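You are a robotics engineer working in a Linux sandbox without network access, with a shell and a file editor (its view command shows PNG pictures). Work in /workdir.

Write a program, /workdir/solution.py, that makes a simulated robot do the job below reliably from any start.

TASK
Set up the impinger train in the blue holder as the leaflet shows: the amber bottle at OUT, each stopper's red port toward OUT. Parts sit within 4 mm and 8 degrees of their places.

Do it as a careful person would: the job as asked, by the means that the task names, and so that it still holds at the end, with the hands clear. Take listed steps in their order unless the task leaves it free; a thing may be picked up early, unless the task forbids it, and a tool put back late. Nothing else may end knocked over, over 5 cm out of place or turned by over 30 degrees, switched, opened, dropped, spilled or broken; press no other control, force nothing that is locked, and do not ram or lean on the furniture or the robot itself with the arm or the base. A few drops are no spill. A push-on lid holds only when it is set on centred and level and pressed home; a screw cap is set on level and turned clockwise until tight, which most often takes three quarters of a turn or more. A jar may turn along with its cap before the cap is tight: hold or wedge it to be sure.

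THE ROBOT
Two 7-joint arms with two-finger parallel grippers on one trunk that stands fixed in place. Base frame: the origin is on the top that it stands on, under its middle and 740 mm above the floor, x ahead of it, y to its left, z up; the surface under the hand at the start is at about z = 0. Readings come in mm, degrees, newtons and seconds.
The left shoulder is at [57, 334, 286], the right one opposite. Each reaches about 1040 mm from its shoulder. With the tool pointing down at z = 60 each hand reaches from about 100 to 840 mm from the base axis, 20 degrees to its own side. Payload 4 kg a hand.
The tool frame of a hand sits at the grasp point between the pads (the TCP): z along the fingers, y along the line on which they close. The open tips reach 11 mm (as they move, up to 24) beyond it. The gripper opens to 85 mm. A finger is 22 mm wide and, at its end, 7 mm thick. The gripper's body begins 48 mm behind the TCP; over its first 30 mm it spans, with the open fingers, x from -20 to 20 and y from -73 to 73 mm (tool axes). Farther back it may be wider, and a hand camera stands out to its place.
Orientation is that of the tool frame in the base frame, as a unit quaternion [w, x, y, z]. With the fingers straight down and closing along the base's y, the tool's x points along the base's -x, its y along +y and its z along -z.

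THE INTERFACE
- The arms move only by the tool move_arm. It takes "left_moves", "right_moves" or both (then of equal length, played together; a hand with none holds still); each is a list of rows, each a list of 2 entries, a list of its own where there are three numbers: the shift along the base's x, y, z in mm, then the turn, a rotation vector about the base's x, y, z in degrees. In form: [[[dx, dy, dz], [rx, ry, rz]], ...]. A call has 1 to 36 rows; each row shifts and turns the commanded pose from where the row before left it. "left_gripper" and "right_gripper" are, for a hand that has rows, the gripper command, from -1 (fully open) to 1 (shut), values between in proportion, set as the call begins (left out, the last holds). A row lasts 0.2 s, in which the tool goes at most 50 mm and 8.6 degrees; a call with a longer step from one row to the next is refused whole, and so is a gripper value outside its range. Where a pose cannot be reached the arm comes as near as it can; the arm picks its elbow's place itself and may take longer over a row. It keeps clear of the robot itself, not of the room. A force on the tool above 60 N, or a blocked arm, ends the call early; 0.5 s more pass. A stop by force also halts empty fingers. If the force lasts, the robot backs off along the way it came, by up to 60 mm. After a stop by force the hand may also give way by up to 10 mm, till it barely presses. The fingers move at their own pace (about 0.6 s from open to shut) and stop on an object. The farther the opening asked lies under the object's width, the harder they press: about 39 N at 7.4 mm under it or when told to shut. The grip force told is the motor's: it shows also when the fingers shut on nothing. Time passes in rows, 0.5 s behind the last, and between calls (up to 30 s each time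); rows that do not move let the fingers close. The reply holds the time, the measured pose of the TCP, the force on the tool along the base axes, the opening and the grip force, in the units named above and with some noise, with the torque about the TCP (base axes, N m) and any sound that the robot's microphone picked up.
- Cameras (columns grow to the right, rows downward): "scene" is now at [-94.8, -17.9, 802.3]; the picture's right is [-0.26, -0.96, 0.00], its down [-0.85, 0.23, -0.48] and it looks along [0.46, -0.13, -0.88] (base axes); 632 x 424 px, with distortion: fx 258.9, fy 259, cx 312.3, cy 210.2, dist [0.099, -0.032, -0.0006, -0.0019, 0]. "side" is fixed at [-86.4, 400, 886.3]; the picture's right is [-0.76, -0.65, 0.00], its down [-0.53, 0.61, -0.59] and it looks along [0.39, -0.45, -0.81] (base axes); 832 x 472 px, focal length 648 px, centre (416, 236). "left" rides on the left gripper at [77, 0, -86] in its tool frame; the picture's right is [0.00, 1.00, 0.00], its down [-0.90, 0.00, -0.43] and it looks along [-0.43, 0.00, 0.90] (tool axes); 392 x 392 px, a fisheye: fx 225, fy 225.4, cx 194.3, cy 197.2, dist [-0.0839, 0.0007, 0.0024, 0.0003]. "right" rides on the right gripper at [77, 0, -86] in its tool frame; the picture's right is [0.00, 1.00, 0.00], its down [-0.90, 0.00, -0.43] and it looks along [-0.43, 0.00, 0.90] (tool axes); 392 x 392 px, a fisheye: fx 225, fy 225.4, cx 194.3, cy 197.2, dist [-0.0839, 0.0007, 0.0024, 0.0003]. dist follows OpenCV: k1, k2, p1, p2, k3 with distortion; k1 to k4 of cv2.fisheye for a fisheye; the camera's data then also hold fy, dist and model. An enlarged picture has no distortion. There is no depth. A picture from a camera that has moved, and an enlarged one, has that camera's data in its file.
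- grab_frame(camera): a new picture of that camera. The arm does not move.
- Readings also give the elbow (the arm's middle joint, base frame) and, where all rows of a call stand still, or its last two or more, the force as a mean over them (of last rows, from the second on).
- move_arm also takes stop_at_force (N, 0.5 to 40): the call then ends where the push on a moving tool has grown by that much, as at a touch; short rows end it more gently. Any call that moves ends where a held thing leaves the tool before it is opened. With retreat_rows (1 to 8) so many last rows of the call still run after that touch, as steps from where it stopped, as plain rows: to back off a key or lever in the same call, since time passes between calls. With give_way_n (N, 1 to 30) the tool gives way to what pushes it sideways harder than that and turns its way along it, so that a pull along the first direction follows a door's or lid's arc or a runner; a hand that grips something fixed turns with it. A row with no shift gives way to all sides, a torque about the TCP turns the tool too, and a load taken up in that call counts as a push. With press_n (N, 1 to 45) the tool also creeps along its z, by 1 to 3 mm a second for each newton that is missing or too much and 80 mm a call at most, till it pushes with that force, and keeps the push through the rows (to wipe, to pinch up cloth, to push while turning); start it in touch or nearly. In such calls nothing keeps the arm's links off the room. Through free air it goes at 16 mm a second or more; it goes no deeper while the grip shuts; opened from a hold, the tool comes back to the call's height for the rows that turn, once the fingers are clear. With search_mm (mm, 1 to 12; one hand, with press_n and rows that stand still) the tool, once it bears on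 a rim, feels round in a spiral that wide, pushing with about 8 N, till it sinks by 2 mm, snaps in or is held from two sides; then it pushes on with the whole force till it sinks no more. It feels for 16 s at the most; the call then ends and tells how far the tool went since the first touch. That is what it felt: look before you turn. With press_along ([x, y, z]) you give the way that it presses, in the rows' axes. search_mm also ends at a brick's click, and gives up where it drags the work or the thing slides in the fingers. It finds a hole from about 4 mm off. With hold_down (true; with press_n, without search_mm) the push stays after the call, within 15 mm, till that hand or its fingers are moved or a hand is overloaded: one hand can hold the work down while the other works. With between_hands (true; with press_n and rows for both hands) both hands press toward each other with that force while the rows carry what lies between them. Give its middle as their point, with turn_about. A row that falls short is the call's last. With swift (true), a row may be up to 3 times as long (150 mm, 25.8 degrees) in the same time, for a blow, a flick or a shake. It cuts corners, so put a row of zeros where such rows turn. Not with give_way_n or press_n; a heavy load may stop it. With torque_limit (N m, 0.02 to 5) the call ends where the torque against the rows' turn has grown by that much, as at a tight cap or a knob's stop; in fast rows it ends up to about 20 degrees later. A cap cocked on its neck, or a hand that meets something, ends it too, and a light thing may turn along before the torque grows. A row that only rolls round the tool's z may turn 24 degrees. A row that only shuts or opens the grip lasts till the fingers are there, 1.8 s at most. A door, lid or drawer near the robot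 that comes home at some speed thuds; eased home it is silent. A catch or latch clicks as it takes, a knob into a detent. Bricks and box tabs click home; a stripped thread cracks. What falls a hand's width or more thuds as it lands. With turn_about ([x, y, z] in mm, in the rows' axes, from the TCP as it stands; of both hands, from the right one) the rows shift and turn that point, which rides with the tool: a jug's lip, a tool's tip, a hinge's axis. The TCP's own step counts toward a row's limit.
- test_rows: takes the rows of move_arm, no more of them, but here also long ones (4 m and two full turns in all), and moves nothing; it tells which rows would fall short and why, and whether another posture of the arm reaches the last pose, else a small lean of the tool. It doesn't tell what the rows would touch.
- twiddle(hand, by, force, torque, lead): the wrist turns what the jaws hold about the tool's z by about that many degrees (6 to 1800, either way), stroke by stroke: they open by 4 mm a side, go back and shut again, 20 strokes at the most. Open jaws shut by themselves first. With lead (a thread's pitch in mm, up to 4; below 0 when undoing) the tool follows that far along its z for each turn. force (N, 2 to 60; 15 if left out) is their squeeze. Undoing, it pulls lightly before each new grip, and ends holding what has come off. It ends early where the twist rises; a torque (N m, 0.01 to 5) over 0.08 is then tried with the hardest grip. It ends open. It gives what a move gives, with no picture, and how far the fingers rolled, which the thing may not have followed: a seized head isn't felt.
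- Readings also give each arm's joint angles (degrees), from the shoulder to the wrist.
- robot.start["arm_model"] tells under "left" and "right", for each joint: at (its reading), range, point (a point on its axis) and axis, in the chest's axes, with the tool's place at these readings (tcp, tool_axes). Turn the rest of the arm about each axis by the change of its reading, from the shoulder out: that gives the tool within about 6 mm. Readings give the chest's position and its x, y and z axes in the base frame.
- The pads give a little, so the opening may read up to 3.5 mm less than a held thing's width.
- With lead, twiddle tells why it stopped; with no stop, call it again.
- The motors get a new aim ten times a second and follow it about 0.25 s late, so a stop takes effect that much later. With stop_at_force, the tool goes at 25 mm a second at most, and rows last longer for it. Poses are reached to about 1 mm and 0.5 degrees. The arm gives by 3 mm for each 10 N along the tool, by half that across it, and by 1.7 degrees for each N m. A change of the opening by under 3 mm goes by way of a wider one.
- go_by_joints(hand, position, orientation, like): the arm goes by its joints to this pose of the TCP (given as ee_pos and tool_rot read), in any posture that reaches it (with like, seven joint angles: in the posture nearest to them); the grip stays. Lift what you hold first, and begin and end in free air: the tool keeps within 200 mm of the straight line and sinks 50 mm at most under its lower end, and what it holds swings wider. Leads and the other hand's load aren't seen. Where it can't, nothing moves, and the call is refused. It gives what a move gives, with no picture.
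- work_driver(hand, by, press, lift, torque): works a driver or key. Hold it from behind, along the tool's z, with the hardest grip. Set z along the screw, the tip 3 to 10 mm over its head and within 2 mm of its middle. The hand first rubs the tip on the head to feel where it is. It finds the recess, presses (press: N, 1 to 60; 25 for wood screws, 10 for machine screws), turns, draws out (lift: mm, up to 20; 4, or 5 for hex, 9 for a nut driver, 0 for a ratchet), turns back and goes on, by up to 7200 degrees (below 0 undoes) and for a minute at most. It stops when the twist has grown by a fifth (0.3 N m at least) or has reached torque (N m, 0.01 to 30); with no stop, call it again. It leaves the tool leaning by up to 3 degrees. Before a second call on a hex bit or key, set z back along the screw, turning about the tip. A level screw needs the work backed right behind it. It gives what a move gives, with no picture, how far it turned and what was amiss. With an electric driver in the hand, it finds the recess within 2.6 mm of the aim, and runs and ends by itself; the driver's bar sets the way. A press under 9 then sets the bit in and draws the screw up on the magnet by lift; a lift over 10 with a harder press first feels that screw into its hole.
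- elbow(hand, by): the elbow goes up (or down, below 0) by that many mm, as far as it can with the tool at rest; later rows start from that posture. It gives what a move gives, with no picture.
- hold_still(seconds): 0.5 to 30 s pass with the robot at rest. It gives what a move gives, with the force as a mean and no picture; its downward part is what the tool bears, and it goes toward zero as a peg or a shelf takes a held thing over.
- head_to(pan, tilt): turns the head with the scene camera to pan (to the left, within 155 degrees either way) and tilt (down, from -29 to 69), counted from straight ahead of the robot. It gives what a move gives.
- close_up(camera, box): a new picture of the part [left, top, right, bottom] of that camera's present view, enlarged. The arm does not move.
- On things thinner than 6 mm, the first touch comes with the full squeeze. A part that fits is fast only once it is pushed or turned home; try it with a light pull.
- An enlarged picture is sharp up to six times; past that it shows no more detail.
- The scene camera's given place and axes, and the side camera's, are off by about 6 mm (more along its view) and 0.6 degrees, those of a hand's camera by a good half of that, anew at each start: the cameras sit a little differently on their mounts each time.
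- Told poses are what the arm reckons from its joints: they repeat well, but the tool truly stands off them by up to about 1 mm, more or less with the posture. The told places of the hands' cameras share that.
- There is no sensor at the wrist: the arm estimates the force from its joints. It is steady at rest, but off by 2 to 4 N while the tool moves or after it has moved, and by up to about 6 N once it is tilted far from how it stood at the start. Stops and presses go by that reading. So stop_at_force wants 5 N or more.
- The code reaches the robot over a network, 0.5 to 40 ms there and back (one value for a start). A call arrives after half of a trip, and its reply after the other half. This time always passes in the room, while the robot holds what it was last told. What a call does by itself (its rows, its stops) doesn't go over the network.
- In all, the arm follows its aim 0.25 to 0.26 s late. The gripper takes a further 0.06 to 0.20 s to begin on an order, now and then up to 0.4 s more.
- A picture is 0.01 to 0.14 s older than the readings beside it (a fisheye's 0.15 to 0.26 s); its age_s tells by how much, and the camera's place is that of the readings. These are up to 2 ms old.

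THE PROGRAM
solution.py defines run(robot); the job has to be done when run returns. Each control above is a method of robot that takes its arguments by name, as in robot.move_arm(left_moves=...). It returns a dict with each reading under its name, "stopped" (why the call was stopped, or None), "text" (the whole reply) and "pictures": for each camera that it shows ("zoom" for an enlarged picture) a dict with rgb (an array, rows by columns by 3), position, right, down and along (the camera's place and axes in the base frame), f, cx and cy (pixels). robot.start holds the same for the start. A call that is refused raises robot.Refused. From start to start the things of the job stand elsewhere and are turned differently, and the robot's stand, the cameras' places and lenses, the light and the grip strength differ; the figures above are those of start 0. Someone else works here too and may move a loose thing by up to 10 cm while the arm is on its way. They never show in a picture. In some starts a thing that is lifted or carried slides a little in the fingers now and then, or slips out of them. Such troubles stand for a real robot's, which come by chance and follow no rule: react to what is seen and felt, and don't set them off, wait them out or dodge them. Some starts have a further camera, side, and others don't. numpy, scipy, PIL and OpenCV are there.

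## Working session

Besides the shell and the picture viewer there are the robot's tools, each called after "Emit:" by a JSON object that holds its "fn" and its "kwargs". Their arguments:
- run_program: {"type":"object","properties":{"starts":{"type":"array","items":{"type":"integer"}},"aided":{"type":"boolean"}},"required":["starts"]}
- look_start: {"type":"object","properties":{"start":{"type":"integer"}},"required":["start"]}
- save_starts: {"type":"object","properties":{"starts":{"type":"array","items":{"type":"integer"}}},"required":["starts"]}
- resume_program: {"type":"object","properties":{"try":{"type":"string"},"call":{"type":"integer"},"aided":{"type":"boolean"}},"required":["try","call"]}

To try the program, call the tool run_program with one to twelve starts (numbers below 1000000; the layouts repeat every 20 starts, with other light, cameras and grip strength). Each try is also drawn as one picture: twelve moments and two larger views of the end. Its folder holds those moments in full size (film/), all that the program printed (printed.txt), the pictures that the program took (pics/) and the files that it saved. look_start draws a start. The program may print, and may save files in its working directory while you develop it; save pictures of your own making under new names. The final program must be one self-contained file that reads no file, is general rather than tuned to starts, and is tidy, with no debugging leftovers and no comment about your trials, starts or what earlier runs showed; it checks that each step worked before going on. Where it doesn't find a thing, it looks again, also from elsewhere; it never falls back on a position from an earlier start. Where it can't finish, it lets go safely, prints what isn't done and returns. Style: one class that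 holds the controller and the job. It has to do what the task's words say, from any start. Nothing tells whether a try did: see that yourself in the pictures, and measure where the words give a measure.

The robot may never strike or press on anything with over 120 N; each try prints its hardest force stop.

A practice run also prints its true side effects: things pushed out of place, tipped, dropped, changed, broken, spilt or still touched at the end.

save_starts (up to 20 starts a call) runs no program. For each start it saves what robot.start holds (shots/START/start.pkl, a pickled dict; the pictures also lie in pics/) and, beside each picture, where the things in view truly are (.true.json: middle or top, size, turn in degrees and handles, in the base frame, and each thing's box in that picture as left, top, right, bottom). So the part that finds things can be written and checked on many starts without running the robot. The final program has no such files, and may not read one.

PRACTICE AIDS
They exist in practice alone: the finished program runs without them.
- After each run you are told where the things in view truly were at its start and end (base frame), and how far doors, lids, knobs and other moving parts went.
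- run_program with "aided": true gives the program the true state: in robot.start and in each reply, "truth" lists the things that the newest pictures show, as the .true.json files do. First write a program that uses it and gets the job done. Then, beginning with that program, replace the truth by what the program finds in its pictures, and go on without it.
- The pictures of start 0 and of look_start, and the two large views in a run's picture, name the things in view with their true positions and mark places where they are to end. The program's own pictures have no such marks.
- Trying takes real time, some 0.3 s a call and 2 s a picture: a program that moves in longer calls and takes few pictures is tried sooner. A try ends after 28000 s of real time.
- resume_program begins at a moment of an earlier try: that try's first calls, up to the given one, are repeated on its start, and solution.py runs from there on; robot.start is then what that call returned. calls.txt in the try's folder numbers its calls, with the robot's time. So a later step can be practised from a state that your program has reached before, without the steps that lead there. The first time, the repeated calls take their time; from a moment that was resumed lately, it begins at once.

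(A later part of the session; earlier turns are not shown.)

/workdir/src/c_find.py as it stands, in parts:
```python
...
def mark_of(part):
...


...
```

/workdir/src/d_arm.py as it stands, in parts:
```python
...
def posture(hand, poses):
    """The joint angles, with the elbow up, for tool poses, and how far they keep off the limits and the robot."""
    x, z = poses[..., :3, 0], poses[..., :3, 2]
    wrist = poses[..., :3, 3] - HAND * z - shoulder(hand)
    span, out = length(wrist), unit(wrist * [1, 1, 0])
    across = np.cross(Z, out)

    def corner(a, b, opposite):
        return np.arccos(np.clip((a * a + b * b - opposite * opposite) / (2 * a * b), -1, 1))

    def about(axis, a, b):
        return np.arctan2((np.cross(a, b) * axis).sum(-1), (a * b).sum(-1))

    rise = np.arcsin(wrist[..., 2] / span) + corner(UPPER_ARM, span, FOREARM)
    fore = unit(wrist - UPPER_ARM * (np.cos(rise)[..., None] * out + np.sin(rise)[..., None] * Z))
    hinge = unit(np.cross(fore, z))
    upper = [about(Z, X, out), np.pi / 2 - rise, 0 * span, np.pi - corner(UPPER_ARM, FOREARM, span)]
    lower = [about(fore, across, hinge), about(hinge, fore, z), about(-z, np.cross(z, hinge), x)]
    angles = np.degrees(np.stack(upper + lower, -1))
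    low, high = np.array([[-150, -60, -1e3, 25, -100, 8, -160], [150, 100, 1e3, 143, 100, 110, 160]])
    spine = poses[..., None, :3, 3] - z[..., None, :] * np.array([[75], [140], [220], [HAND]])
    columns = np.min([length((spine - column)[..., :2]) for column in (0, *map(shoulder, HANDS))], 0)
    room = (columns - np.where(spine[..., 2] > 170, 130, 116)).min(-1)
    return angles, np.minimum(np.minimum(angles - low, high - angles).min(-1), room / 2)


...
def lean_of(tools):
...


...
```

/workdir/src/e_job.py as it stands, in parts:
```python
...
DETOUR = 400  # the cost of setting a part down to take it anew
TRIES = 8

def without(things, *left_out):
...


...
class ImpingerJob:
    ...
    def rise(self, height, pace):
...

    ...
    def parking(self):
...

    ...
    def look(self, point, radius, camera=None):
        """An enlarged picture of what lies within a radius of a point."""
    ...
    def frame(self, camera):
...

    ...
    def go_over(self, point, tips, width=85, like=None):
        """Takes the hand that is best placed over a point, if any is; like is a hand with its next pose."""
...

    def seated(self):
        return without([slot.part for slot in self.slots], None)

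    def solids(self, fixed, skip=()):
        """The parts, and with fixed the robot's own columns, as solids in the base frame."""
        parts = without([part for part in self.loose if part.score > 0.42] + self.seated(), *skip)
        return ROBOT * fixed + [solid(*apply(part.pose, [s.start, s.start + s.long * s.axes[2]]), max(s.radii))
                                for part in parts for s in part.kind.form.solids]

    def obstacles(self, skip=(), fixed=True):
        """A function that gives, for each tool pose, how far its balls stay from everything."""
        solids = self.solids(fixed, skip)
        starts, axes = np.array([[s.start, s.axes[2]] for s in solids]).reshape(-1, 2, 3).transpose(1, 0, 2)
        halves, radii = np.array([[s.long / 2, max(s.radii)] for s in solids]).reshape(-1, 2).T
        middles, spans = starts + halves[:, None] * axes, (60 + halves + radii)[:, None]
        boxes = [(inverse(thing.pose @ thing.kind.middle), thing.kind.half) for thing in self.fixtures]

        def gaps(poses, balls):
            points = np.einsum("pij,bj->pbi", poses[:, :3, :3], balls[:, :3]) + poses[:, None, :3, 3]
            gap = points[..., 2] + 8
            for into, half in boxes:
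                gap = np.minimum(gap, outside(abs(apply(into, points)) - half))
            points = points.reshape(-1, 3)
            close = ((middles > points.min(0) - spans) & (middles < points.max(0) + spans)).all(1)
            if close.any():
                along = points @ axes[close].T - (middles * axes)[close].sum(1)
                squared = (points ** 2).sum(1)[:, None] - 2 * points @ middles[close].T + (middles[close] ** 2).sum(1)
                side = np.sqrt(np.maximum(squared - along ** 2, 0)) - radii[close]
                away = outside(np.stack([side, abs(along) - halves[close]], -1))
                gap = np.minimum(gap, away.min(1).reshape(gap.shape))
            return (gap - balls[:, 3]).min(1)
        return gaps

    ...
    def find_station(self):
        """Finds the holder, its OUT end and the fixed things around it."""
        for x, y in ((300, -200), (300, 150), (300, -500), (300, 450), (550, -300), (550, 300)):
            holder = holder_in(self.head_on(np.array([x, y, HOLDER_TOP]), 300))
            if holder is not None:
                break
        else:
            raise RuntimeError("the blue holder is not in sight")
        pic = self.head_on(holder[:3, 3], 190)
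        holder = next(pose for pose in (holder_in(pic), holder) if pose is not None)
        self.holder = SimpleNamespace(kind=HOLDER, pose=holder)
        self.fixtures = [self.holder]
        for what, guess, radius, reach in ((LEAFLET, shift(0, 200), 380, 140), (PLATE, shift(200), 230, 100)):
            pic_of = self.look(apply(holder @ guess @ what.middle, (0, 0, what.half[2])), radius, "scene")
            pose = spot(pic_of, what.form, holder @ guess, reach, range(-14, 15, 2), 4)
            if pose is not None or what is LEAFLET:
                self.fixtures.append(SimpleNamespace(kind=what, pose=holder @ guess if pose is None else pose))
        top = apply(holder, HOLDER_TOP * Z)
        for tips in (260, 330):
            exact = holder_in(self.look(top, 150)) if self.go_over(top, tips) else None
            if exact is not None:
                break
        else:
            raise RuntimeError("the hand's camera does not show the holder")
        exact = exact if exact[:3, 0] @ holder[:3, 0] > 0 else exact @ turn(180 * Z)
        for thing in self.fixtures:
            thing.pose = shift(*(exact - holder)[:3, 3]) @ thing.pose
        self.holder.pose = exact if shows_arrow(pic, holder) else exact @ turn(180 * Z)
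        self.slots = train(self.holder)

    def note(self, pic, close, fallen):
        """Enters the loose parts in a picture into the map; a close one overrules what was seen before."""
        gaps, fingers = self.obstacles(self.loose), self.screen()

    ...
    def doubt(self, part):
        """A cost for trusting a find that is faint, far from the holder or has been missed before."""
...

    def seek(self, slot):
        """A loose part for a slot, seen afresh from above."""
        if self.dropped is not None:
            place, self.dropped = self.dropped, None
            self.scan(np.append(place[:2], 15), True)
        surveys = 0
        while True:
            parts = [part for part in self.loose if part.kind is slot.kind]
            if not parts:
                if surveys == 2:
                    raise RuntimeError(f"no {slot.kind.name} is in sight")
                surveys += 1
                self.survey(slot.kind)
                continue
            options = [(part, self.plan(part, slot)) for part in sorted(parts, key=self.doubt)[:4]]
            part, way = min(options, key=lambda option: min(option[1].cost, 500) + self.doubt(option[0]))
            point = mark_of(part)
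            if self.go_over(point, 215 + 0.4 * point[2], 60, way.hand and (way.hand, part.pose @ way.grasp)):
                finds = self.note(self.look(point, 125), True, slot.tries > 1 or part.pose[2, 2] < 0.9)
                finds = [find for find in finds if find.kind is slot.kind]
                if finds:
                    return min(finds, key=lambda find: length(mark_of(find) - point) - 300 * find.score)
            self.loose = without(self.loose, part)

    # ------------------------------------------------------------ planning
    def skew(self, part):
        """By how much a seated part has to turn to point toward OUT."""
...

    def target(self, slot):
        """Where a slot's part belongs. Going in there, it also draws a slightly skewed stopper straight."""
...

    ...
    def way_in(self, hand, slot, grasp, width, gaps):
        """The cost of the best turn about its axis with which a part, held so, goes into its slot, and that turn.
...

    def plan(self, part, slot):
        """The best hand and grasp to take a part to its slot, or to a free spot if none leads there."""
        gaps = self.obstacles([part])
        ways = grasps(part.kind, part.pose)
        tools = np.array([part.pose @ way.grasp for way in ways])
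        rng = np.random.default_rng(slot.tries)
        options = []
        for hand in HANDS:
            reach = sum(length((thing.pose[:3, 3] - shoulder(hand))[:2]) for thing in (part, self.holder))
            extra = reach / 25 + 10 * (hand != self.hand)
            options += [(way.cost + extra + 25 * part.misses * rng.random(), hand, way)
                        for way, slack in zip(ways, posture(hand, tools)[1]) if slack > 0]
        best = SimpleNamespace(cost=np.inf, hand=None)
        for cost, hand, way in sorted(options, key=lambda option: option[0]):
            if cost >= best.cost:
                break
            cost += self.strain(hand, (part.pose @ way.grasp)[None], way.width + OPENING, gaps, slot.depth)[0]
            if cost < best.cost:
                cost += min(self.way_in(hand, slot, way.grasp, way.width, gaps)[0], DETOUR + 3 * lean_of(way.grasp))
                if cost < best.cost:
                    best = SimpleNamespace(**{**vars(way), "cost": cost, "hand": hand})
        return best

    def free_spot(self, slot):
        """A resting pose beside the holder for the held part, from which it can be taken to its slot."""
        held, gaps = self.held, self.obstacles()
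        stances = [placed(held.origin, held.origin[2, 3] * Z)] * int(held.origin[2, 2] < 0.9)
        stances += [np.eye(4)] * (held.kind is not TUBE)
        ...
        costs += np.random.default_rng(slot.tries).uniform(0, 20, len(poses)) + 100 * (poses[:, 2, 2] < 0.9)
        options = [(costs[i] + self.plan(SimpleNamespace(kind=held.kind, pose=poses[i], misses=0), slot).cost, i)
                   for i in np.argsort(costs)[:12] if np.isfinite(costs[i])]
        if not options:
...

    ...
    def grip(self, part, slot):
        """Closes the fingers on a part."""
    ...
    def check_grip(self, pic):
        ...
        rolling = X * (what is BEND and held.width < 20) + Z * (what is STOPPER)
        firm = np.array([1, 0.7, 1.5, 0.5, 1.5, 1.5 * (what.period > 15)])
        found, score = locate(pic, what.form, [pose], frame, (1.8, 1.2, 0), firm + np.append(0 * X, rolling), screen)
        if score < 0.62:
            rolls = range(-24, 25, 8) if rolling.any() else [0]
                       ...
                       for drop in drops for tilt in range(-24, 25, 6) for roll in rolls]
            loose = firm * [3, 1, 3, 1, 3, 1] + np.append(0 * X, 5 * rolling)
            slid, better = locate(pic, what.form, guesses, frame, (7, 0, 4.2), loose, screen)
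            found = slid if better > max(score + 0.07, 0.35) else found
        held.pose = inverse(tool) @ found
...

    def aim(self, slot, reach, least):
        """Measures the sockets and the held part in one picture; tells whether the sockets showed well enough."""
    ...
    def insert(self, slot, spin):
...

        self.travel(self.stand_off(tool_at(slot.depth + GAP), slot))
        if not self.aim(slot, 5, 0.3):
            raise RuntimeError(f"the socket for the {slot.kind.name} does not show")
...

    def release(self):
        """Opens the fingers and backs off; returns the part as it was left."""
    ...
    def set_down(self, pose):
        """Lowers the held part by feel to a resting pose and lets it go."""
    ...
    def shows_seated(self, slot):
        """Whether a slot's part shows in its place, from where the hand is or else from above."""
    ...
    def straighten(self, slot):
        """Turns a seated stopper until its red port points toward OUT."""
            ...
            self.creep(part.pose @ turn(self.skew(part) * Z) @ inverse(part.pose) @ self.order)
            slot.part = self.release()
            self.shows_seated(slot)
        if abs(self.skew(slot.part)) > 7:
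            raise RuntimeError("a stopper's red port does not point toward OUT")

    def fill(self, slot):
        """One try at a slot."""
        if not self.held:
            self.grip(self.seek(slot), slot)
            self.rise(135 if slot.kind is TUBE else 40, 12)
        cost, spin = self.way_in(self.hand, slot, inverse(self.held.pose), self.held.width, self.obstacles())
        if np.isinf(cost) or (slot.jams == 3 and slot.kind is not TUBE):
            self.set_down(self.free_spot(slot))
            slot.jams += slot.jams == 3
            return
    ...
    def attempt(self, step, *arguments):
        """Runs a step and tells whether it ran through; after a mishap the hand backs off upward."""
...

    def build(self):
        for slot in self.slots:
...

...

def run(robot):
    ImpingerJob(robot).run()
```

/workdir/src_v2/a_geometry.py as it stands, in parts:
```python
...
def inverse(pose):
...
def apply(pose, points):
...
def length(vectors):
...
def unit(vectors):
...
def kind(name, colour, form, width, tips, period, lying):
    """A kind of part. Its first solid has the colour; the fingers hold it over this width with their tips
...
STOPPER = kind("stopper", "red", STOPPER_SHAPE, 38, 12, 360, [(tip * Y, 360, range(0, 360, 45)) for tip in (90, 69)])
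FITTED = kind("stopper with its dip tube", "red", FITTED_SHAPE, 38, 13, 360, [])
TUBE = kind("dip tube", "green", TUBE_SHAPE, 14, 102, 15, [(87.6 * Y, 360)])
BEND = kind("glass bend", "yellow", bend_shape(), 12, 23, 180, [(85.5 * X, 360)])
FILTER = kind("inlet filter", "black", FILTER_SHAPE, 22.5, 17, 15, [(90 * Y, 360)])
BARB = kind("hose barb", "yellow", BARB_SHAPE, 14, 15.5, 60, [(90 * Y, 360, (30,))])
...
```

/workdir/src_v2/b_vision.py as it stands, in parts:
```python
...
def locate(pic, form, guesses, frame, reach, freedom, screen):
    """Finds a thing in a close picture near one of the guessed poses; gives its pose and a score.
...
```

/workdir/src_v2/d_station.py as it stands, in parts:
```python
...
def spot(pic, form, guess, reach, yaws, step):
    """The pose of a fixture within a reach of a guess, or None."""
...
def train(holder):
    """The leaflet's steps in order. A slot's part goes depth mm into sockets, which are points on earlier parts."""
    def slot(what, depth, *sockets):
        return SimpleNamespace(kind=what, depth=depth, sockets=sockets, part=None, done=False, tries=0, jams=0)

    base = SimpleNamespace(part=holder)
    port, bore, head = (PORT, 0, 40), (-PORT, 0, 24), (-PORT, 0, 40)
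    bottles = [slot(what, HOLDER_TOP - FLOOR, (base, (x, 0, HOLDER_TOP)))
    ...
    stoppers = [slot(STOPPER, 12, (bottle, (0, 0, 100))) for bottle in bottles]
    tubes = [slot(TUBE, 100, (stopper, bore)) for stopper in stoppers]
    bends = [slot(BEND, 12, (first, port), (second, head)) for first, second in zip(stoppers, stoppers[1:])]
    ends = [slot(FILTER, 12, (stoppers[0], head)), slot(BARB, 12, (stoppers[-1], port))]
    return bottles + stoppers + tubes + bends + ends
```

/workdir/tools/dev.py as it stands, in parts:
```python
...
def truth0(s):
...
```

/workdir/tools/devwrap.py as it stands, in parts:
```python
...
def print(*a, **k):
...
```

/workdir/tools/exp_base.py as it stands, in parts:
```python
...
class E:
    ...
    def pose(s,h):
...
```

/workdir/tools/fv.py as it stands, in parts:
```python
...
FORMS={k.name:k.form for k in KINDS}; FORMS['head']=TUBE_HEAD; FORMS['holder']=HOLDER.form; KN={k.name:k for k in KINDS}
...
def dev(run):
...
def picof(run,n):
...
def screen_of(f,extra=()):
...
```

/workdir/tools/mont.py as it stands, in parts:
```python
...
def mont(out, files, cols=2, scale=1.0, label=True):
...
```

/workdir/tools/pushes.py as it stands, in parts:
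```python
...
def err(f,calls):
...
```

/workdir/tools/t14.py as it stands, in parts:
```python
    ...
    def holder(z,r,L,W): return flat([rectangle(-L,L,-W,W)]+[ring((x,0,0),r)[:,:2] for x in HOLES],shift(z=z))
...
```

```bash
cd /workdir && cat > tools/t19.py <<'E'
exec(open('tools/fv.py').read().split("if __name__")[0])
exec(open('tools/pushes.py').read().split("if __name__")[0].split('\n',1)[1])
S=defaultdict(list)
for run in ('008_start0','008_start2','008_start3','008_start7','008_start19','008_start20'):
    D=dev(run); calls={c[0]:c for c in D['calls']}; seen={}
    for f in D['fits']:
        if f['name']!='note' and f['who']=='check_grip' and 'try 1' in f['step']: seen.setdefault(f['step'],[]).append(f)
    for step,F in seen.items():
        if len(F)<2: continue
        for zf in (1.5,.25,.1):
            hp=inverse(F[0]['tool'])@F[0]['guess']
            for f in F[:2]:
                pic=picof(run,f['n'][-1]); fr=np.array(f['freedom'],float); fr[2]=zf
                p,s=locate(pic,FORMS[f['name']],[f['tool']@hp],f['frame'],f['reach'],fr,screen_of(f)); hp=inverse(f['tool'])@p
            e=err({**f,'pose':p},calls); cam=unit(f['tool'][:3,0]*[1,1,0]); 
            S[(f['name'],zf)].append([s,e@cam,e@np.cross(Z,cam),e[2]])
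for k in sorted(S):
    a=np.array(S[k]); print(k,len(a),np.nanmean(a,0),np.nanstd(a,0))
E
python3 tools/t19.py; python3 tools/pushes.py 008 | grep "^aim"
```

```text
('amber bottle', 0.1) 6 [ 0.74 -0.51  0.05 -0.16] [0.02 0.9  0.75 0.29]
('amber bottle', 0.25) 6 [ 0.75 -0.52  0.04 -0.2 ] [0.03 0.78 0.75 0.5 ]
('amber bottle', 1.5) 6 [ 0.75 -0.51  0.04 -0.18] [0.02 0.76 0.75 0.55]
('clear bottle', 0.1) 16 [ 0.56 -0.93 -0.15  0.07] [0.04 1.19 1.04 0.38]
('clear bottle', 0.25) 16 [ 0.57 -0.83 -0.17  0.12] [0.04 1.04 1.02 0.54]
('clear bottle', 1.5) 16 [ 0.57 -0.83 -0.17  0.21] [0.03 1.04 1.02 0.5 ]
('dip tube', 0.1) 23 [ 0.58 -0.4  -0.11 -0.24] [0.08 0.93 0.89 0.42]
('dip tube', 0.25) 23 [ 0.58 -0.52 -0.11 -0.47] [0.08 0.93 0.88 0.38]
('dip tube', 1.5) 23 [ 0.6  -1.16 -0.12 -1.63] [0.08 0.89 0.87 0.55]
('glass bend', 0.1) 5 [ 0.57  0.51 -0.71 -0.1 ] [0.02 0.99 1.   0.41]
('glass bend', 0.25) 5 [ 0.58  0.46 -0.7  -0.21] [0.02 0.99 1.   0.43]
('glass bend', 1.5) 5 [ 0.6  -0.19 -0.72 -1.66] [0.03 0.67 0.91 0.73]
('inlet filter', 0.1) 1 [ 0.55 -1.2  -2.12 -0.96] [0. 0. 0. 0.]
('inlet filter', 0.25) 1 [ 0.55 -1.09 -2.12 -0.77] [0. 0. 0. 0.]
('inlet filter', 1.5) 1 [ 0.55 -0.36 -2.08  0.41] [0. 0. 0. 0.]
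('stopper', 0.1) 22 [ 0.63 -0.98 -0.21 -0.26] [0.04 1.04 0.81 0.28]
('stopper', 0.25) 22 [ 0.66 -1.27 -0.18 -0.64] [0.03 0.88 0.8  0.53]
('stopper', 1.5) 22 [ 0.66 -1.32 -0.17 -0.69] [0.03 0.85 0.81 0.73]
aim        amber bo 0 n  7 s [0.66 0.66 0.73] err [-0.4  0.1 -0. ] sd [0.6 0.7 0. ]
aim        amber bo 1 n  7 s [0.59 0.67 0.73] err [-0.3  0.  -0. ] sd [0.8 0.5 0. ]
aim        clear bo 0 n 23 s [0.58 0.64 0.72] err [-0.4  0.2  0. ] sd [0.9 0.8 0. ]
aim        clear bo 1 n 23 s [0.63 0.65 0.67] err [-0.3 -0.1  0. ] sd [0.9 0.9 0. ]
aim        fitted   0 n 10 s [0.6  0.61 0.64] err [ 0.5 -0.6  0. ] sd [0.5 0.8 0. ]
aim        fitted   1 n 10 s [0.58 0.72 0.78] err [ 0.5 -0.4  0. ] sd [0.7 1.  0. ]
aim        fitted   2 n  9 s [0.29 0.29 0.32] err [ 0.2 -0.7  0. ] sd [0.7 0.8 0. ]
aim        fitted   3 n  9 s [0.66 0.66 0.68] err [ 0.4 -0.2  0. ] sd [0.6 0.8 0. ]
aim        holder   0 n 30 s [0.55 0.57 0.87] err [nan nan nan] sd [nan nan nan]
aim        holder   1 n 30 s [0.56 0.61 0.74] err [nan nan nan] sd [nan nan nan]
aim        stopper  0 n 31 s [0.66 0.77 0.86] err [-0.2 -0.1 -0.1] sd [1.2 0.8 0.5]
aim        stopper  1 n 31 s [0.46 0.69 0.76] err [-0.2 -0.3 -0.1] sd [1.1 0.8 0.5]/workdir/tools/pushes.py:21: RuntimeWarning: Mean of empty slice
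  a=np.array(S[k]); print(f'{k[0][:10]:10} {k[1][:8]:8} {k[2]} n{len(a):3} s {np.percentile(a[:,0],[0,10,50]).round(2)} err {np.nanmean(a[:,1:],0).round(1)} sd {np.nanstd(a[:,1:],0).round(1)}')
numpy/lib/_nanfunctions_impl.py:2015: RuntimeWarning: Degrees of freedom <= 0 for slice.
  var = nanvar(a, axis=axis, dtype=dtype, out=out, ddof=ddof,
```

```bash
cd /workdir && python3 - <<'E'
def sub(f,a,b,n=1):
    s=open(f).read(); assert s.count(a)>=1,(f,a); assert n!=1 or s.count(a)==1,(f,a,s.count(a)); open(f,'w').write(s.replace(a,b))
E='src/e_job.py'
sub(E,'''        firm = np.array([1, 0.7, 1.5, 0.5, 1.5, 1.5 * (what.period > 15)])
        found, score = locate(pic, what.form, [pose], frame, (1.8, 1.2, 0), firm + np.append(0 * X, rolling), screen)
''','''        turns = np.array([0.5, 1.5, 1.5 * (what.period > 15)])
        found, score = locate(pic, what.form, [pose], frame, (1.8, 1.2, 0), [1, 0.7, 0.2, *turns + rolling], screen)
''')
sub(E,'''            loose = firm * [3, 1, 3, 1, 3, 1] + np.append(0 * X, 5 * rolling)
            slid, better = locate(pic, what.form, guesses, frame, (7, 0, 4.2), loose, screen)
''','''            freedom = [3, 0.7, 4.5, *turns + 3 * Y + 5 * rolling]
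            slid, better = locate(pic, what.form, guesses, frame, (7, 0, 4.2), freedom, screen)
''')
sub(E,"self.aim(slot, 5, 0.3)","self.aim(slot, 5, 0.38)")
sub(E,"TRIES = 8","TRIES = 12")
E
python3 tools/t12.py 0 1 2 3 4 5 6 7 8 9 10 11 12 13 14 15 16 17 18 19
```

```text
0 9s bot:r37/0@-60 bot:r40/0@-60 bot:r43/0@-60 bot:l46/0@-75 sto:l37/0@-75 sto:l41/0@-60 sto:r50/0@-60 sto:r76/20@-60 tub:l48/0@-90 tub:l39/0@-90 tub:l39/0@-90 tub:r59/0@-90 ben:r39/0@-90 ben:r40/0@-90 ben:r74/12@-90 fil:r41/0@-75 ?
1 6s bot:r42/0@-60 bot:l59/0@-75 bot:r101/10@-45 bot:r50/10@-60 sto:r34/0@-75 sto:r51/0@-45 sto:r53/0@-60 sto:r63/10@-60 tub:r38/0@-90 tub:r45/0@-90 tub:r49/0@-90 tub:r44/0@-90 ben:r31/0@-90 ben:r31/0@-90 ben:r31/0@-90 inlet filter NONE ?
2 5s bot:l45/0@-60 bot:r65/0@-60 bot:l95/20@-75 bot:l48/10@-75 sto:l32/0@-60 sto:l35/0@-60 sto:l40/0@-60 sto:r52/0@-60 tub:l42/0@-90 tub:l33/0@-90 tub:l34/0@-90 tub:l42/0@-90 ben:l38/0@-90 ben:l43/0@-90 ben:l105/16@-88 fil:r61/0@-75 ?
3 6s bot:r50/10@-30 bot:r49/10@-60 bot:r132/30@-75 bot:r27/0@-60 sto:r48/0@-45 sto:r45/0@-60 sto:r36/0@-60 sto:r40/0@-60 tub:r44/0@-90 tub:r43/0@-90 tub:r34/0@-90 tub:r35/0@-90 ben:r33/0@-90 ben:r39/0@-90 ben:r61/12@-90 fil:r38/0@-75 ?
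4 7s bot:l47/0@-60 bot:l58/10@-75 bot:l140/30@-75 bot:l70/10@-75 sto:l33/0@-60 sto:l39/0@-75 sto:l42/0@-60 sto:l43/0@-105 tub:l32/0@-90 tub:l33/0@-90 tub:l34/0@-90 tub:l42/0@-90 ben:l44/0@-90 ben:r61/0@-90 ben:r79/0@-90 fil:l48/0@-75 ?
5 7s bot:r32/0@-60 bot:r38/0@-60 bot:r96/10@-45 bot:r57/10@-30 sto:r36/0@-60 sto:r37/0@-60 sto:r45/0@-60 sto:r177/37@105 tub:r44/0@-90 tub:r44/0@-90 tub:r44/0@-90 tub:r54/0@-90 ben:r39/0@-90 ben:r154/30@90 ben:l993/1@-90 SETDOWN [[ 419. -137.    2.] up [ 0.2 -1.   0.1] right 799 1s] fil:l46/0@-75 ?
6 8s bot:r37/0@-60 bot:r42/0@-60 bot:r42/0@-60 bot:r50/0@-60 sto:r36/0@-60 sto:r46/0@-60 sto:l53/0@-90 sto:r121/20@120 tub:l48/0@-90 tub:l39/0@-90 tub:l39/0@-90 tub:r59/0@-90 ben:r38/0@-90 ben:r75/12@-90 ben:r168/31@-82 fil:l52/0@-75 ?
7 7s bot:r37/0@-60 bot:r41/0@-60 bot:r111/20@-60 bot:r49/0@-60 sto:r39/0@-60 sto:r42/0@-60 sto:r45/0@-60 sto:r116/10@-105 tub:l48/0@-90 tub:l39/0@-90 tub:l39/0@-90 tub:r59/0@-90 ben:r43/0@-90 ben:l51/0@-90 ben:r174/36@-90 fil:r41/0@-75 ?
8 6s bot:r42/0@-60 bot:r49/0@-60 bot:r137/20@-75 bot:r73/10@-60 sto:l43/0@-60 sto:l54/10@-135 sto:l66/10@-60 sto:l104/20@-165 tub:l32/0@-90 tub:l38/0@-90 tub:l51/10@-90 tub:l70/10@-90 ben:l37/0@-90 ben:l84/20@-90 ben:l100/16@-92 fil:l66/10@-75 ?
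9 7s bot:l43/0@-60 bot:r60/0@-60 bot:r97/20@-60 bot:l40/0@-60 sto:l32/0@-60 sto:l34/0@-60 sto:l43/0@-45 sto:l65/10@-120 tub:l32/0@-90 tub:l33/0@-90 tub:l34/0@-90 tub:l42/0@-90 ben:l38/0@-90 ben:l39/0@-90 ben:r57/0@-90 fil:l45/0@-75 ?
10 8s bot:r41/0@-60 bot:r42/0@-60 bot:r93/20@-60 bot:l44/0@-75 sto:l40/0@-60 sto:l52/0@-150 sto:r60/0@-60 sto:r114/30@-75 tub:l48/0@-90 tub:l39/0@-90 tub:l39/0@-90 tub:r59/0@-90 ben:r38/0@-90 ben:r38/0@-90 ben:r39/0@-90 fil:r38/0@-75 ?
11 8s bot:r42/0@-60 bot:l44/0@-60 bot:r57/0@-60 bot:r50/0@-60 sto:r39/0@-45 sto:l47/0@-60 sto:l46/0@-150 sto:r77/10@90 tub:l45/0@-90 tub:l36/0@-90 tub:l41/0@-90 tub:l54/10@-90 ben:l39/0@-90 ben:l38/0@-90 ben:l41/0@-90 fil:l46/0@-75 ?
12 6s bot:l43/0@-60 bot:r61/0@-60 bot:l154/30@-75 bot:l75/20@-75 sto:l31/0@-60 sto:l32/0@-60 sto:l41/0@-60 sto:l67/10@-60 tub:l32/0@-90 tub:l33/0@-90 tub:l34/0@-90 tub:l42/0@-90 ben:l43/0@-90 ben:r59/0@-90 ben:r47/0@-90 fil:l44/0@-75 ?
13 9s bot:r40/0@-60 bot:r40/0@-60 bot:r44/0@-60 bot:r51/0@-60 sto:r45/0@-60 sto:l51/0@-60 sto:l44/0@-60 sto:r62/0@-60 tub:l48/0@-90 tub:l39/0@-90 tub:l39/0@-90 tub:r59/0@-90 ben:r42/0@-90 ben:r58/10@-90 ben:r120/12@-90 fil:l168/10@-75 ?
14 7s bot:r42/0@-60 bot:r42/0@-60 bot:l48/0@-75 bot:l51/10@-75 sto:l37/0@-90 sto:l38/0@-90 sto:r65/0@-60 sto:r74/10@-15 tub:l44/0@-90 tub:l47/0@-90 tub:l60/10@-90 tub:l83/10@-90 ben:r66/10@-90 ben:l98/16@-92 ben:l142/23@-86 fil:l42/0@-75 ?
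15 7s bot:l42/0@-60 bot:l38/0@-60 bot:r107/10@-60 bot:r60/0@-60 sto:l44/0@-75 sto:l83/10@-45 sto:r119/20@-105 sto:r821/53@-105 SETDOWN [[425. 150.   0.] up [0. 0. 1.] left 44 1s] tub:l45/0@-90 tub:l36/0@-90 tub:l41/0@-90 tub:l54/10@-90 ben:l37/0@-90 ben:r51/0@-90 ben:r178/36@-90 fil:l50/0@-75 ?
16 9s bot:r41/0@-60 bot:r41/0@-60 bot:r54/10@-60 bot:l49/0@-75 sto:r47/0@-60 sto:r50/0@15 sto:l57/0@-105 sto:l304/37@60 tub:l38/0@-90 tub:l39/0@-90 tub:l39/0@-90 tub:r59/0@-90 ben:r39/0@-90 ben:r40/0@-90 ben:l54/0@-90 fil:l46/0@-75 ?
17 7s bot:r41/0@-60 bot:r43/0@-60 bot:r45/0@-60 bot:l44/0@-75 sto:l41/0@-105 sto:l48/0@-165 sto:r49/0@-60 sto:l115/20@-15 tub:l36/0@-90 tub:l37/0@-90 tub:l43/0@-90 tub:l55/10@-90 ben:l42/0@-90 ben:l46/0@-90 ben:l50/0@-90 fil:l44/0@-75 ?
18 6s bot:r41/0@-60 bot:r42/0@-60 bot:r110/20@-45 bot:l41/0@-75 sto:l37/0@-60 sto:l37/0@-120 sto:r90/20@-60 sto:r193/37@120 tub:l44/0@-90 tub:l47/0@-90 tub:l60/10@-90 tub:l83/10@-90 ben:l41/0@-90 ben:l42/0@-90 ben:r48/0@-90 fil:r175/10@-75 ?
19 8s bot:l45/0@-60 bot:r55/0@-60 bot:r95/20@-75 bot:r46/0@-60 sto:r44/0@-60 sto:l46/0@-90 sto:l42/0@-60 sto:l146/20@-150 tub:l35/0@-90 tub:l36/0@-90 tub:l41/0@-90 tub:l54/10@-90 ben:r49/0@-90 ben:r43/0@-90 ben:r633/10@180 SETDOWN [[200. -50.   0.] up [0. 0. 1.] right 39 1s] fil:r200/54@-90 ?
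```

```bash
cd /workdir && python3 - <<'E'
exec(open('tools/dev.py').read())
for s in (1,13,18,15,16):
    print(s,[(t['name'][:9],t['centre']) for t in truth0(s) if 'dip' not in t['name']])
from PIL import Image
mont('tmp/a.png',[cv2.resize(np.array(Image.open(f'shots/{s}/pics/000_scene.png').convert('RGB')),None,fx=1.5,fy=1.5) for s in (1,18)],2)
E
```

```text
1 [('clear imp', [175.0, -175.0, 50.0]), ('impinger ', [393.0, -168.0, 20.0]), ('clear imp', [68.0, -101.0, 50.0]), ('impinger ', [511.0, -73.0, 20.0]), ('clear imp', [264.0, -99.0, 50.0]), ('impinger ', [159.0, -542.0, 20.0]), ('amber imp', [212.0, -11.0, 50.0]), ('impinger ', [360.0, -771.0, 20.0]), ('glass ben', [146.0, -650.0, 20.0]), ('glass ben', [410.0, -248.0, 20.0]), ('glass ben', [203.0, -697.0, 20.0]), ('inlet fil', [267.0, -354.0, 23.0])]
13 [('clear imp', [188.0, 92.0, 50.0]), ('impinger ', [469.0, 82.0, 20.0]), ('clear imp', [383.0, 146.0, 50.0]), ('impinger ', [527.0, 216.0, 20.0]), ('clear imp', [413.0, -25.0, 50.0]), ('impinger ', [171.0, -219.0, 20.0]), ('amber imp', [252.0, 164.0, 50.0]), ('impinger ', [300.0, -505.0, 20.0]), ('glass ben', [389.0, -199.0, 20.0]), ('glass ben', [385.0, 43.0, 20.0]), ('glass ben', [370.0, -99.0, 20.0]), ('inlet fil', [271.0, -134.0, 23.0])]
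18 [('clear imp', [98.0, -44.0, 50.0]), ('impinger ', [401.0, 35.0, 20.0]), ('clear imp', [100.0, 131.0, 50.0]), ('impinger ', [418.0, 273.0, 20.0]), ('clear imp', [336.0, 90.0, 50.0]), ('impinger ', [25.0, -249.0, 20.0]), ('amber imp', [338.0, 195.0, 50.0]), ('impinger ', [272.0, -407.0, 20.0]), ('glass ben', [414.0, -82.0, 20.0]), ('glass ben', [301.0, -526.0, 20.0]), ('glass ben', [366.0, -154.0, 20.0]), ('inlet fil', [309.0, -40.0, 23.0])]
15 [('clear imp', [217.0, 88.0, 50.0]), ('impinger ', [371.0, 119.0, 20.0]), ('clear imp', [47.0, 207.0, 50.0]), ('impinger ', [512.0, 144.0, 20.0]), ('clear imp', [364.0, 201.0, 50.0]), ('impinger ', [207.0, -432.0, 20.0]), ('amber imp', [264.0, 304.0, 50.0]), ('impinger ', [274.0, -356.0, 20.0]), ('glass ben', [441.0, -382.0, 20.0]), ('glass ben', [385.0, 44.0, 20.0]), ('glass ben', [157.0, -333.0, 20.0]), ('inlet fil', [252.0, -150.0, 23.0])]
16 [('clear imp', [140.0, -20.0, 50.0]), ('impinger ', [506.0, 103.0, 20.0]), ('clear imp', [143.0, 140.0, 50.0]), ('impinger ', [598.0, 116.0, 20.0]), ('clear imp', [399.0, 10.0, 50.0]), ('impinger ', [200.0, -253.0, 20.0]), ('amber imp', [281.0, 139.0, 50.0]), ('impinger ', [413.0, -223.0, 20.0]), ('glass ben', [243.0, -186.0, 20.0]), ('glass ben', [437.0, -108.0, 20.0]), ('glass ben', [340.0, -458.0, 20.0]), ('inlet fil', [386.0, -166.0, 23.0])]
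```

View /workdir/tmp/a.png

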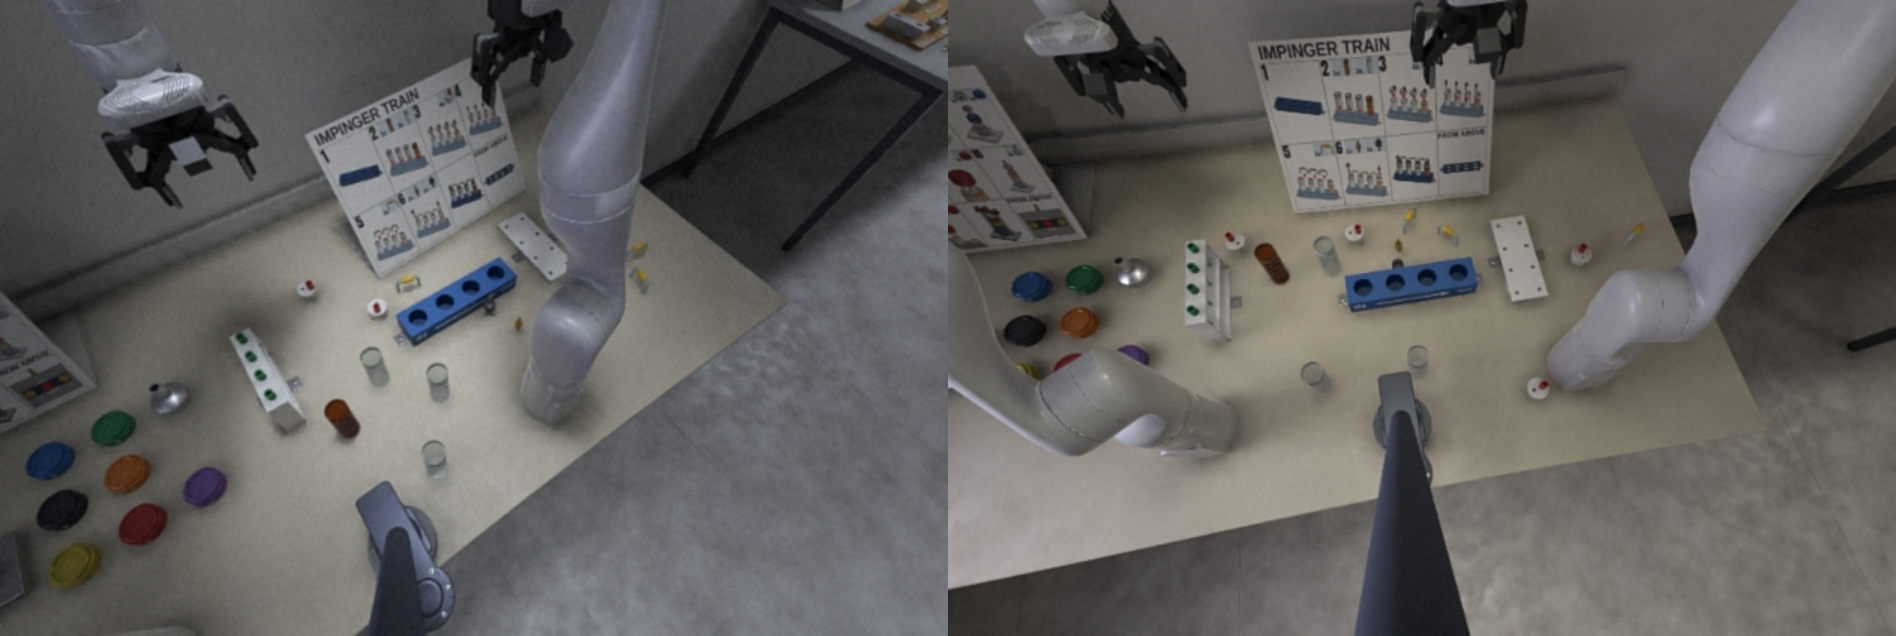

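```bash
cd /workdir && python3 - <<'E'
def sub(f,a,b,n=1):
    s=open(f).read(); assert s.count(a)>=1,(f,a); assert n!=1 or s.count(a)==1,(f,a,s.count(a)); open(f,'w').write(s.replace(a,b))
E='src/e_job.py'; D='src/d_arm.py'
sub(D,"[[-150, -60, -1e3, 25, -100, 8, -160]","[[-150, -60, -1e3, 14, -100, 8, -160]")
sub(E,'''    def seated(self):
        return without([slot.part for slot in self.slots], None)

    def solids(self, fixed, skip=()):
        """The parts, and with fixed the robot's own columns, as solids in the base frame."""
        parts = without([part for part in self.loose if part.score > 0.42] + self.seated(), *skip)
''','''    def seated(self, until=None):
        """The parts of the train as it stands now, or as it will stand when a slot's turn has come."""
        earlier = self.slots[:until.number] if until else []
        return without([slot.part for slot in self.slots if slot.done or slot.number < len(earlier)], None)

    def solids(self, fixed, skip=(), until=None):
        """The parts, and with fixed the robot's own columns, as solids in the base frame."""
        parts = without([part for part in self.loose if part.score > 0.42] + self.seated(until), *skip)
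''')
sub(E,'''        earlier = self.slots[:until.number] if until else []
        return without([slot.part for slot in self.slots if slot.done or slot.number < len(earlier)], None)
''','''        return without([slot.part for slot in self.slots if slot.done or until and slot.number < until.number], None)
''')
sub(E,'''    def obstacles(self, skip=(), fixed=True):
        """A function that gives, for each tool pose, how far its balls stay from everything."""
        solids = self.solids(fixed, skip)
''','''    def obstacles(self, skip=(), fixed=True, until=None):
        """A function that gives, for each tool pose, how far its balls stay from everything."""
        solids = self.solids(fixed, skip, until)
''')
sub(E,'''        self.slots = train(self.holder)
''','''        self.slots = train(self.holder)
        for slot in self.slots:
            if slot.kind is not TUBE:
                slot.part = SimpleNamespace(kind=FITTED if slot.kind is STOPPER else slot.kind, pose=self.target(slot))
''')
sub(E,'''    def plan(self, part, slot):
        """The best hand and grasp to take a part to its slot, or to a free spot if none leads there."""
        gaps = self.obstacles([part])
''','''    def plan(self, part, slot, later=False):
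        """The best hand and grasp to take a part to its slot, or to a free spot if none leads there.

        With later, the part is taken only when the slot's turn has come.
        """
        gaps, at_slot = self.obstacles([part], until=slot if later else None), self.obstacles([part], until=slot)
''')
sub(E,'''                cost += min(self.way_in(hand, slot, way.grasp, way.width, gaps)[0], DETOUR + 3 * lean_of(way.grasp))
''','''                cost += min(self.way_in(hand, slot, way.grasp, way.width, at_slot)[0], DETOUR + 3 * lean_of(way.grasp))
''')
sub(E,'''        options = [(costs[i] + self.plan(SimpleNamespace(kind=held.kind, pose=poses[i], misses=0), slot).cost, i)
''','''        options = [(costs[i] + self.plan(SimpleNamespace(kind=held.kind, pose=poses[i], misses=0), slot, True).cost, i)
''')
sub(E,'''        slot.part = self.release()
        slot.done = self.shows_seated(slot)
        if not slot.done:
            slot.part, self.dropped = None, self.target(slot)[:3, 3]
        elif slot.kind is TUBE:
            slot.part, slot.sockets[0][0].part.kind = None, FITTED

    def inspect(self, slot):
        """Looks once more at a seated part, and sets a stopper straight that has been turned."""
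        if not self.shows_seated(slot):
            raise RuntimeError(f"the {slot.part.kind.name} does not show in its place")
        if slot.kind is STOPPER:
            self.straighten(slot)
''','''        slot.part, slot.done = self.release(), True
        self.inspect(slot)
        if slot.kind is TUBE:
            slot.part, slot.sockets[0][0].part.kind = None, FITTED

    def inspect(self, slot):
        """Opens a slot again if its part does not show there, and sets a stopper straight that is turned."""
        if not self.shows_seated(slot):
            slot.done, self.dropped = False, self.target(slot)[:3, 3]
            raise RuntimeError(f"the {slot.part.kind.name} does not show in its place")
        if slot.kind is STOPPER:
            self.straighten(slot)

    def move_aside(self, part, slot):
        """Moves a part to a free spot if the train would come to stand in the fingers' way."""
        if self.plan(part, slot, True).cost > self.plan(part, slot).cost + 60:
            self.grip(self.approach(part, slot) or part, slot)
            self.rise(40, 12)
            self.set_down(self.free_spot(slot))
''')
sub(E,'''            options = [(part, self.plan(part, slot)) for part in sorted(parts, key=self.doubt)[:4]]
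            part, way = min(options, key=lambda option: min(option[1].cost, 500) + self.doubt(option[0]))
            point = mark_of(part)
            if self.go_over(point, 215 + 0.4 * point[2], 60, way.hand and (way.hand, part.pose @ way.grasp)):
                finds = self.note(self.look(point, 125), True, slot.tries > 1 or part.pose[2, 2] < 0.9)
                finds = [find for find in finds if find.kind is slot.kind]
                if finds:
                    return min(finds, key=lambda find: length(mark_of(find) - point) - 300 * find.score)
            self.loose = without(self.loose, part)
''','''            parts = sorted(parts, key=self.doubt)[:4]
            part = self.revisit(min(parts, key=lambda p: min(self.plan(p, slot).cost, 500) + self.doubt(p)), slot)
            if part:
                return part

    def revisit(self, part, slot):
        """Looks at a part afresh from above; gives it as it stands now, or None if it is gone."""
        point, way = mark_of(part), self.plan(part, slot)
        if self.go_over(point, 215 + 0.4 * point[2], 60, way.hand and (way.hand, part.pose @ way.grasp)):
            finds = self.note(self.look(point, 125), True, slot.tries > 1 or part.pose[2, 2] < 0.9)
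            finds = [find for find in finds if find.kind is slot.kind]
            if finds:
                return min(finds, key=lambda find: length(mark_of(find) - point) - 300 * find.score)
        self.loose = without(self.loose, part)
        return None
''')
sub(E,'''        if self.plan(part, slot, True).cost > self.plan(part, slot).cost + 60:
            self.grip(self.approach(part, slot) or part, slot)
            self.rise(40, 12)
            self.set_down(self.free_spot(slot))
''','''        if self.plan(part, slot, True).cost > self.plan(part, slot).cost + 60:
            part = self.revisit(part, slot)
            if part:
                self.grip(part, slot)
                self.rise(40, 12)
                self.set_down(self.free_spot(slot))
''')
s=open(E).read()
a=s.index('    def build(self):'); b=s.index('def run(robot)')
s=s[:a]+'''    def make_room(self):
        """Takes the small parts away that stand too close to the holder."""
        for slot in (self.slots[7], *self.slots[-3:]):
            for _ in range(3):
                for part in self.loose:
                    beside = (abs(apply(inverse(self.holder.pose), mark_of(part))[:2]) < (190, 100)).all()
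                    if beside and part.kind is slot.kind and part.score > 0.42 and not self.held:
                        self.attempt(self.move_aside, part, slot)
                self.put_away()

    def build(self):
        """Fills the open slots in order and then looks the train over; tells whether there is more to do."""
        for slot in self.slots:
            while not slot.done:
                if slot.tries == TRIES:
                    return False
                slot.tries += 1
                self.attempt(self.fill, slot)
        for slot in self.slots:
            if slot.depth == 12:
                self.attempt(self.go_over, mark_of(slot.part), 205)
                self.attempt(self.inspect, slot)
        return not all(slot.done for slot in self.slots)

    def put_away(self):
        """Puts a part that is still held back where it was, or else on a free spot."""
        for back in (True, False, True, False):
            if self.held:
                slot = next(slot for slot in self.slots if slot.kind is self.held.kind)
                self.attempt(lambda: self.set_down(self.held.origin if back else self.free_spot(slot)))

    def run(self):
        if all(self.attempt(step) for step in (self.prepare, self.find_station, self.survey)):
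            self.make_room()
            while self.build():
                print("going over the train again")
        self.put_away()
        self.attempt(self.travel, self.parking())
        undone = [slot.kind.name for slot in self.slots if not slot.done] if self.slots else ["everything"]
        undone += ["turning a stopper's red port toward OUT" for part in self.seated()
                   if part.kind.colour == "red" and abs(self.skew(part)) > 7]
        print("not done: " + ", ".join(undone) if undone else "the train is set up")


'''+s[b:]
open(E,'w').write(s)
sub(E,'''        if abs(self.skew(slot.part)) > 7:
            raise RuntimeError("a stopper's red port does not point toward OUT")
''','')
S='src/d_station.py'
sub(S,'''        return SimpleNamespace(kind=what, depth=depth, sockets=sockets, part=None, done=False, tries=0, jams=0)

    base = SimpleNamespace(part=holder)
''','''        slots.append(SimpleNamespace(number=len(slots), kind=what, depth=depth, sockets=sockets, part=None,
                                     done=False, tries=0, jams=0))
        return slots[-1]

    slots, base = [], SimpleNamespace(part=holder)
''')
sub(S,'''    tubes = [slot(TUBE, 100, (stopper, bore)) for stopper in stoppers]
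    bends = [slot(BEND, 12, (first, port), (second, head)) for first, second in zip(stoppers, stoppers[1:])]
    ends = [slot(FILTER, 12, (stoppers[0], head)), slot(BARB, 12, (stoppers[-1], port))]
    return bottles + stoppers + tubes + bends + ends
''','''    for stopper in stoppers:
        slot(TUBE, 100, (stopper, bore))
    for first, second in zip(stoppers, stoppers[1:]):
        slot(BEND, 12, (first, port), (second, head))
    slot(FILTER, 12, (stoppers[0], head))
    slot(BARB, 12, (stoppers[-1], port))
    return slots
''')
E
sed -n '/    def straighten/,/    def attempt/p' src/e_job.py
```

```text
    def straighten(self, slot):
        """Turns a seated stopper until its red port points toward OUT."""
        for _ in range(3):
            if abs(self.skew(slot.part)) < 4.5:
                return
            part = slot.part
            self.grip(part, slot)
            self.creep(part.pose @ turn(self.skew(part) * Z) @ inverse(part.pose) @ self.order)
            slot.part = self.release()
            self.shows_seated(slot)

    def fill(self, slot):
        """One try at a slot."""
        if not self.held:
            self.grip(self.seek(slot), slot)
            self.rise(135 if slot.kind is TUBE else 40, 12)
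        cost, spin = self.way_in(self.hand, slot, inverse(self.held.pose), self.held.width, self.obstacles())
        if np.isinf(cost) or (slot.jams == 3 and slot.kind is not TUBE):
            self.set_down(self.free_spot(slot))
            slot.jams += slot.jams == 3
            return
        self.insert(slot, spin)
        slot.part, slot.done = self.release(), True
        self.inspect(slot)
        if slot.kind is TUBE:
            slot.part, slot.sockets[0][0].part.kind = None, FITTED

    def inspect(self, slot):
        """Opens a slot again if its part does not show there, and sets a stopper straight that is turned."""
        if not self.shows_seated(slot):
            slot.done, self.dropped = False, self.target(slot)[:3, 3]
            raise RuntimeError(f"the {slot.part.kind.name} does not show in its place")
        if slot.kind is STOPPER:
            self.straighten(slot)

    def move_aside(self, part, slot):
        """Moves a part to a free spot if the train would come to stand in the fingers' way."""
        if self.plan(part, slot, True).cost > self.plan(part, slot).cost + 60:
            part = self.revisit(part, slot)
            if part:
                self.grip(part, slot)
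                self.rise(40, 12)
                self.set_down(self.free_spot(slot))

    def attempt(self, step, *arguments):
```

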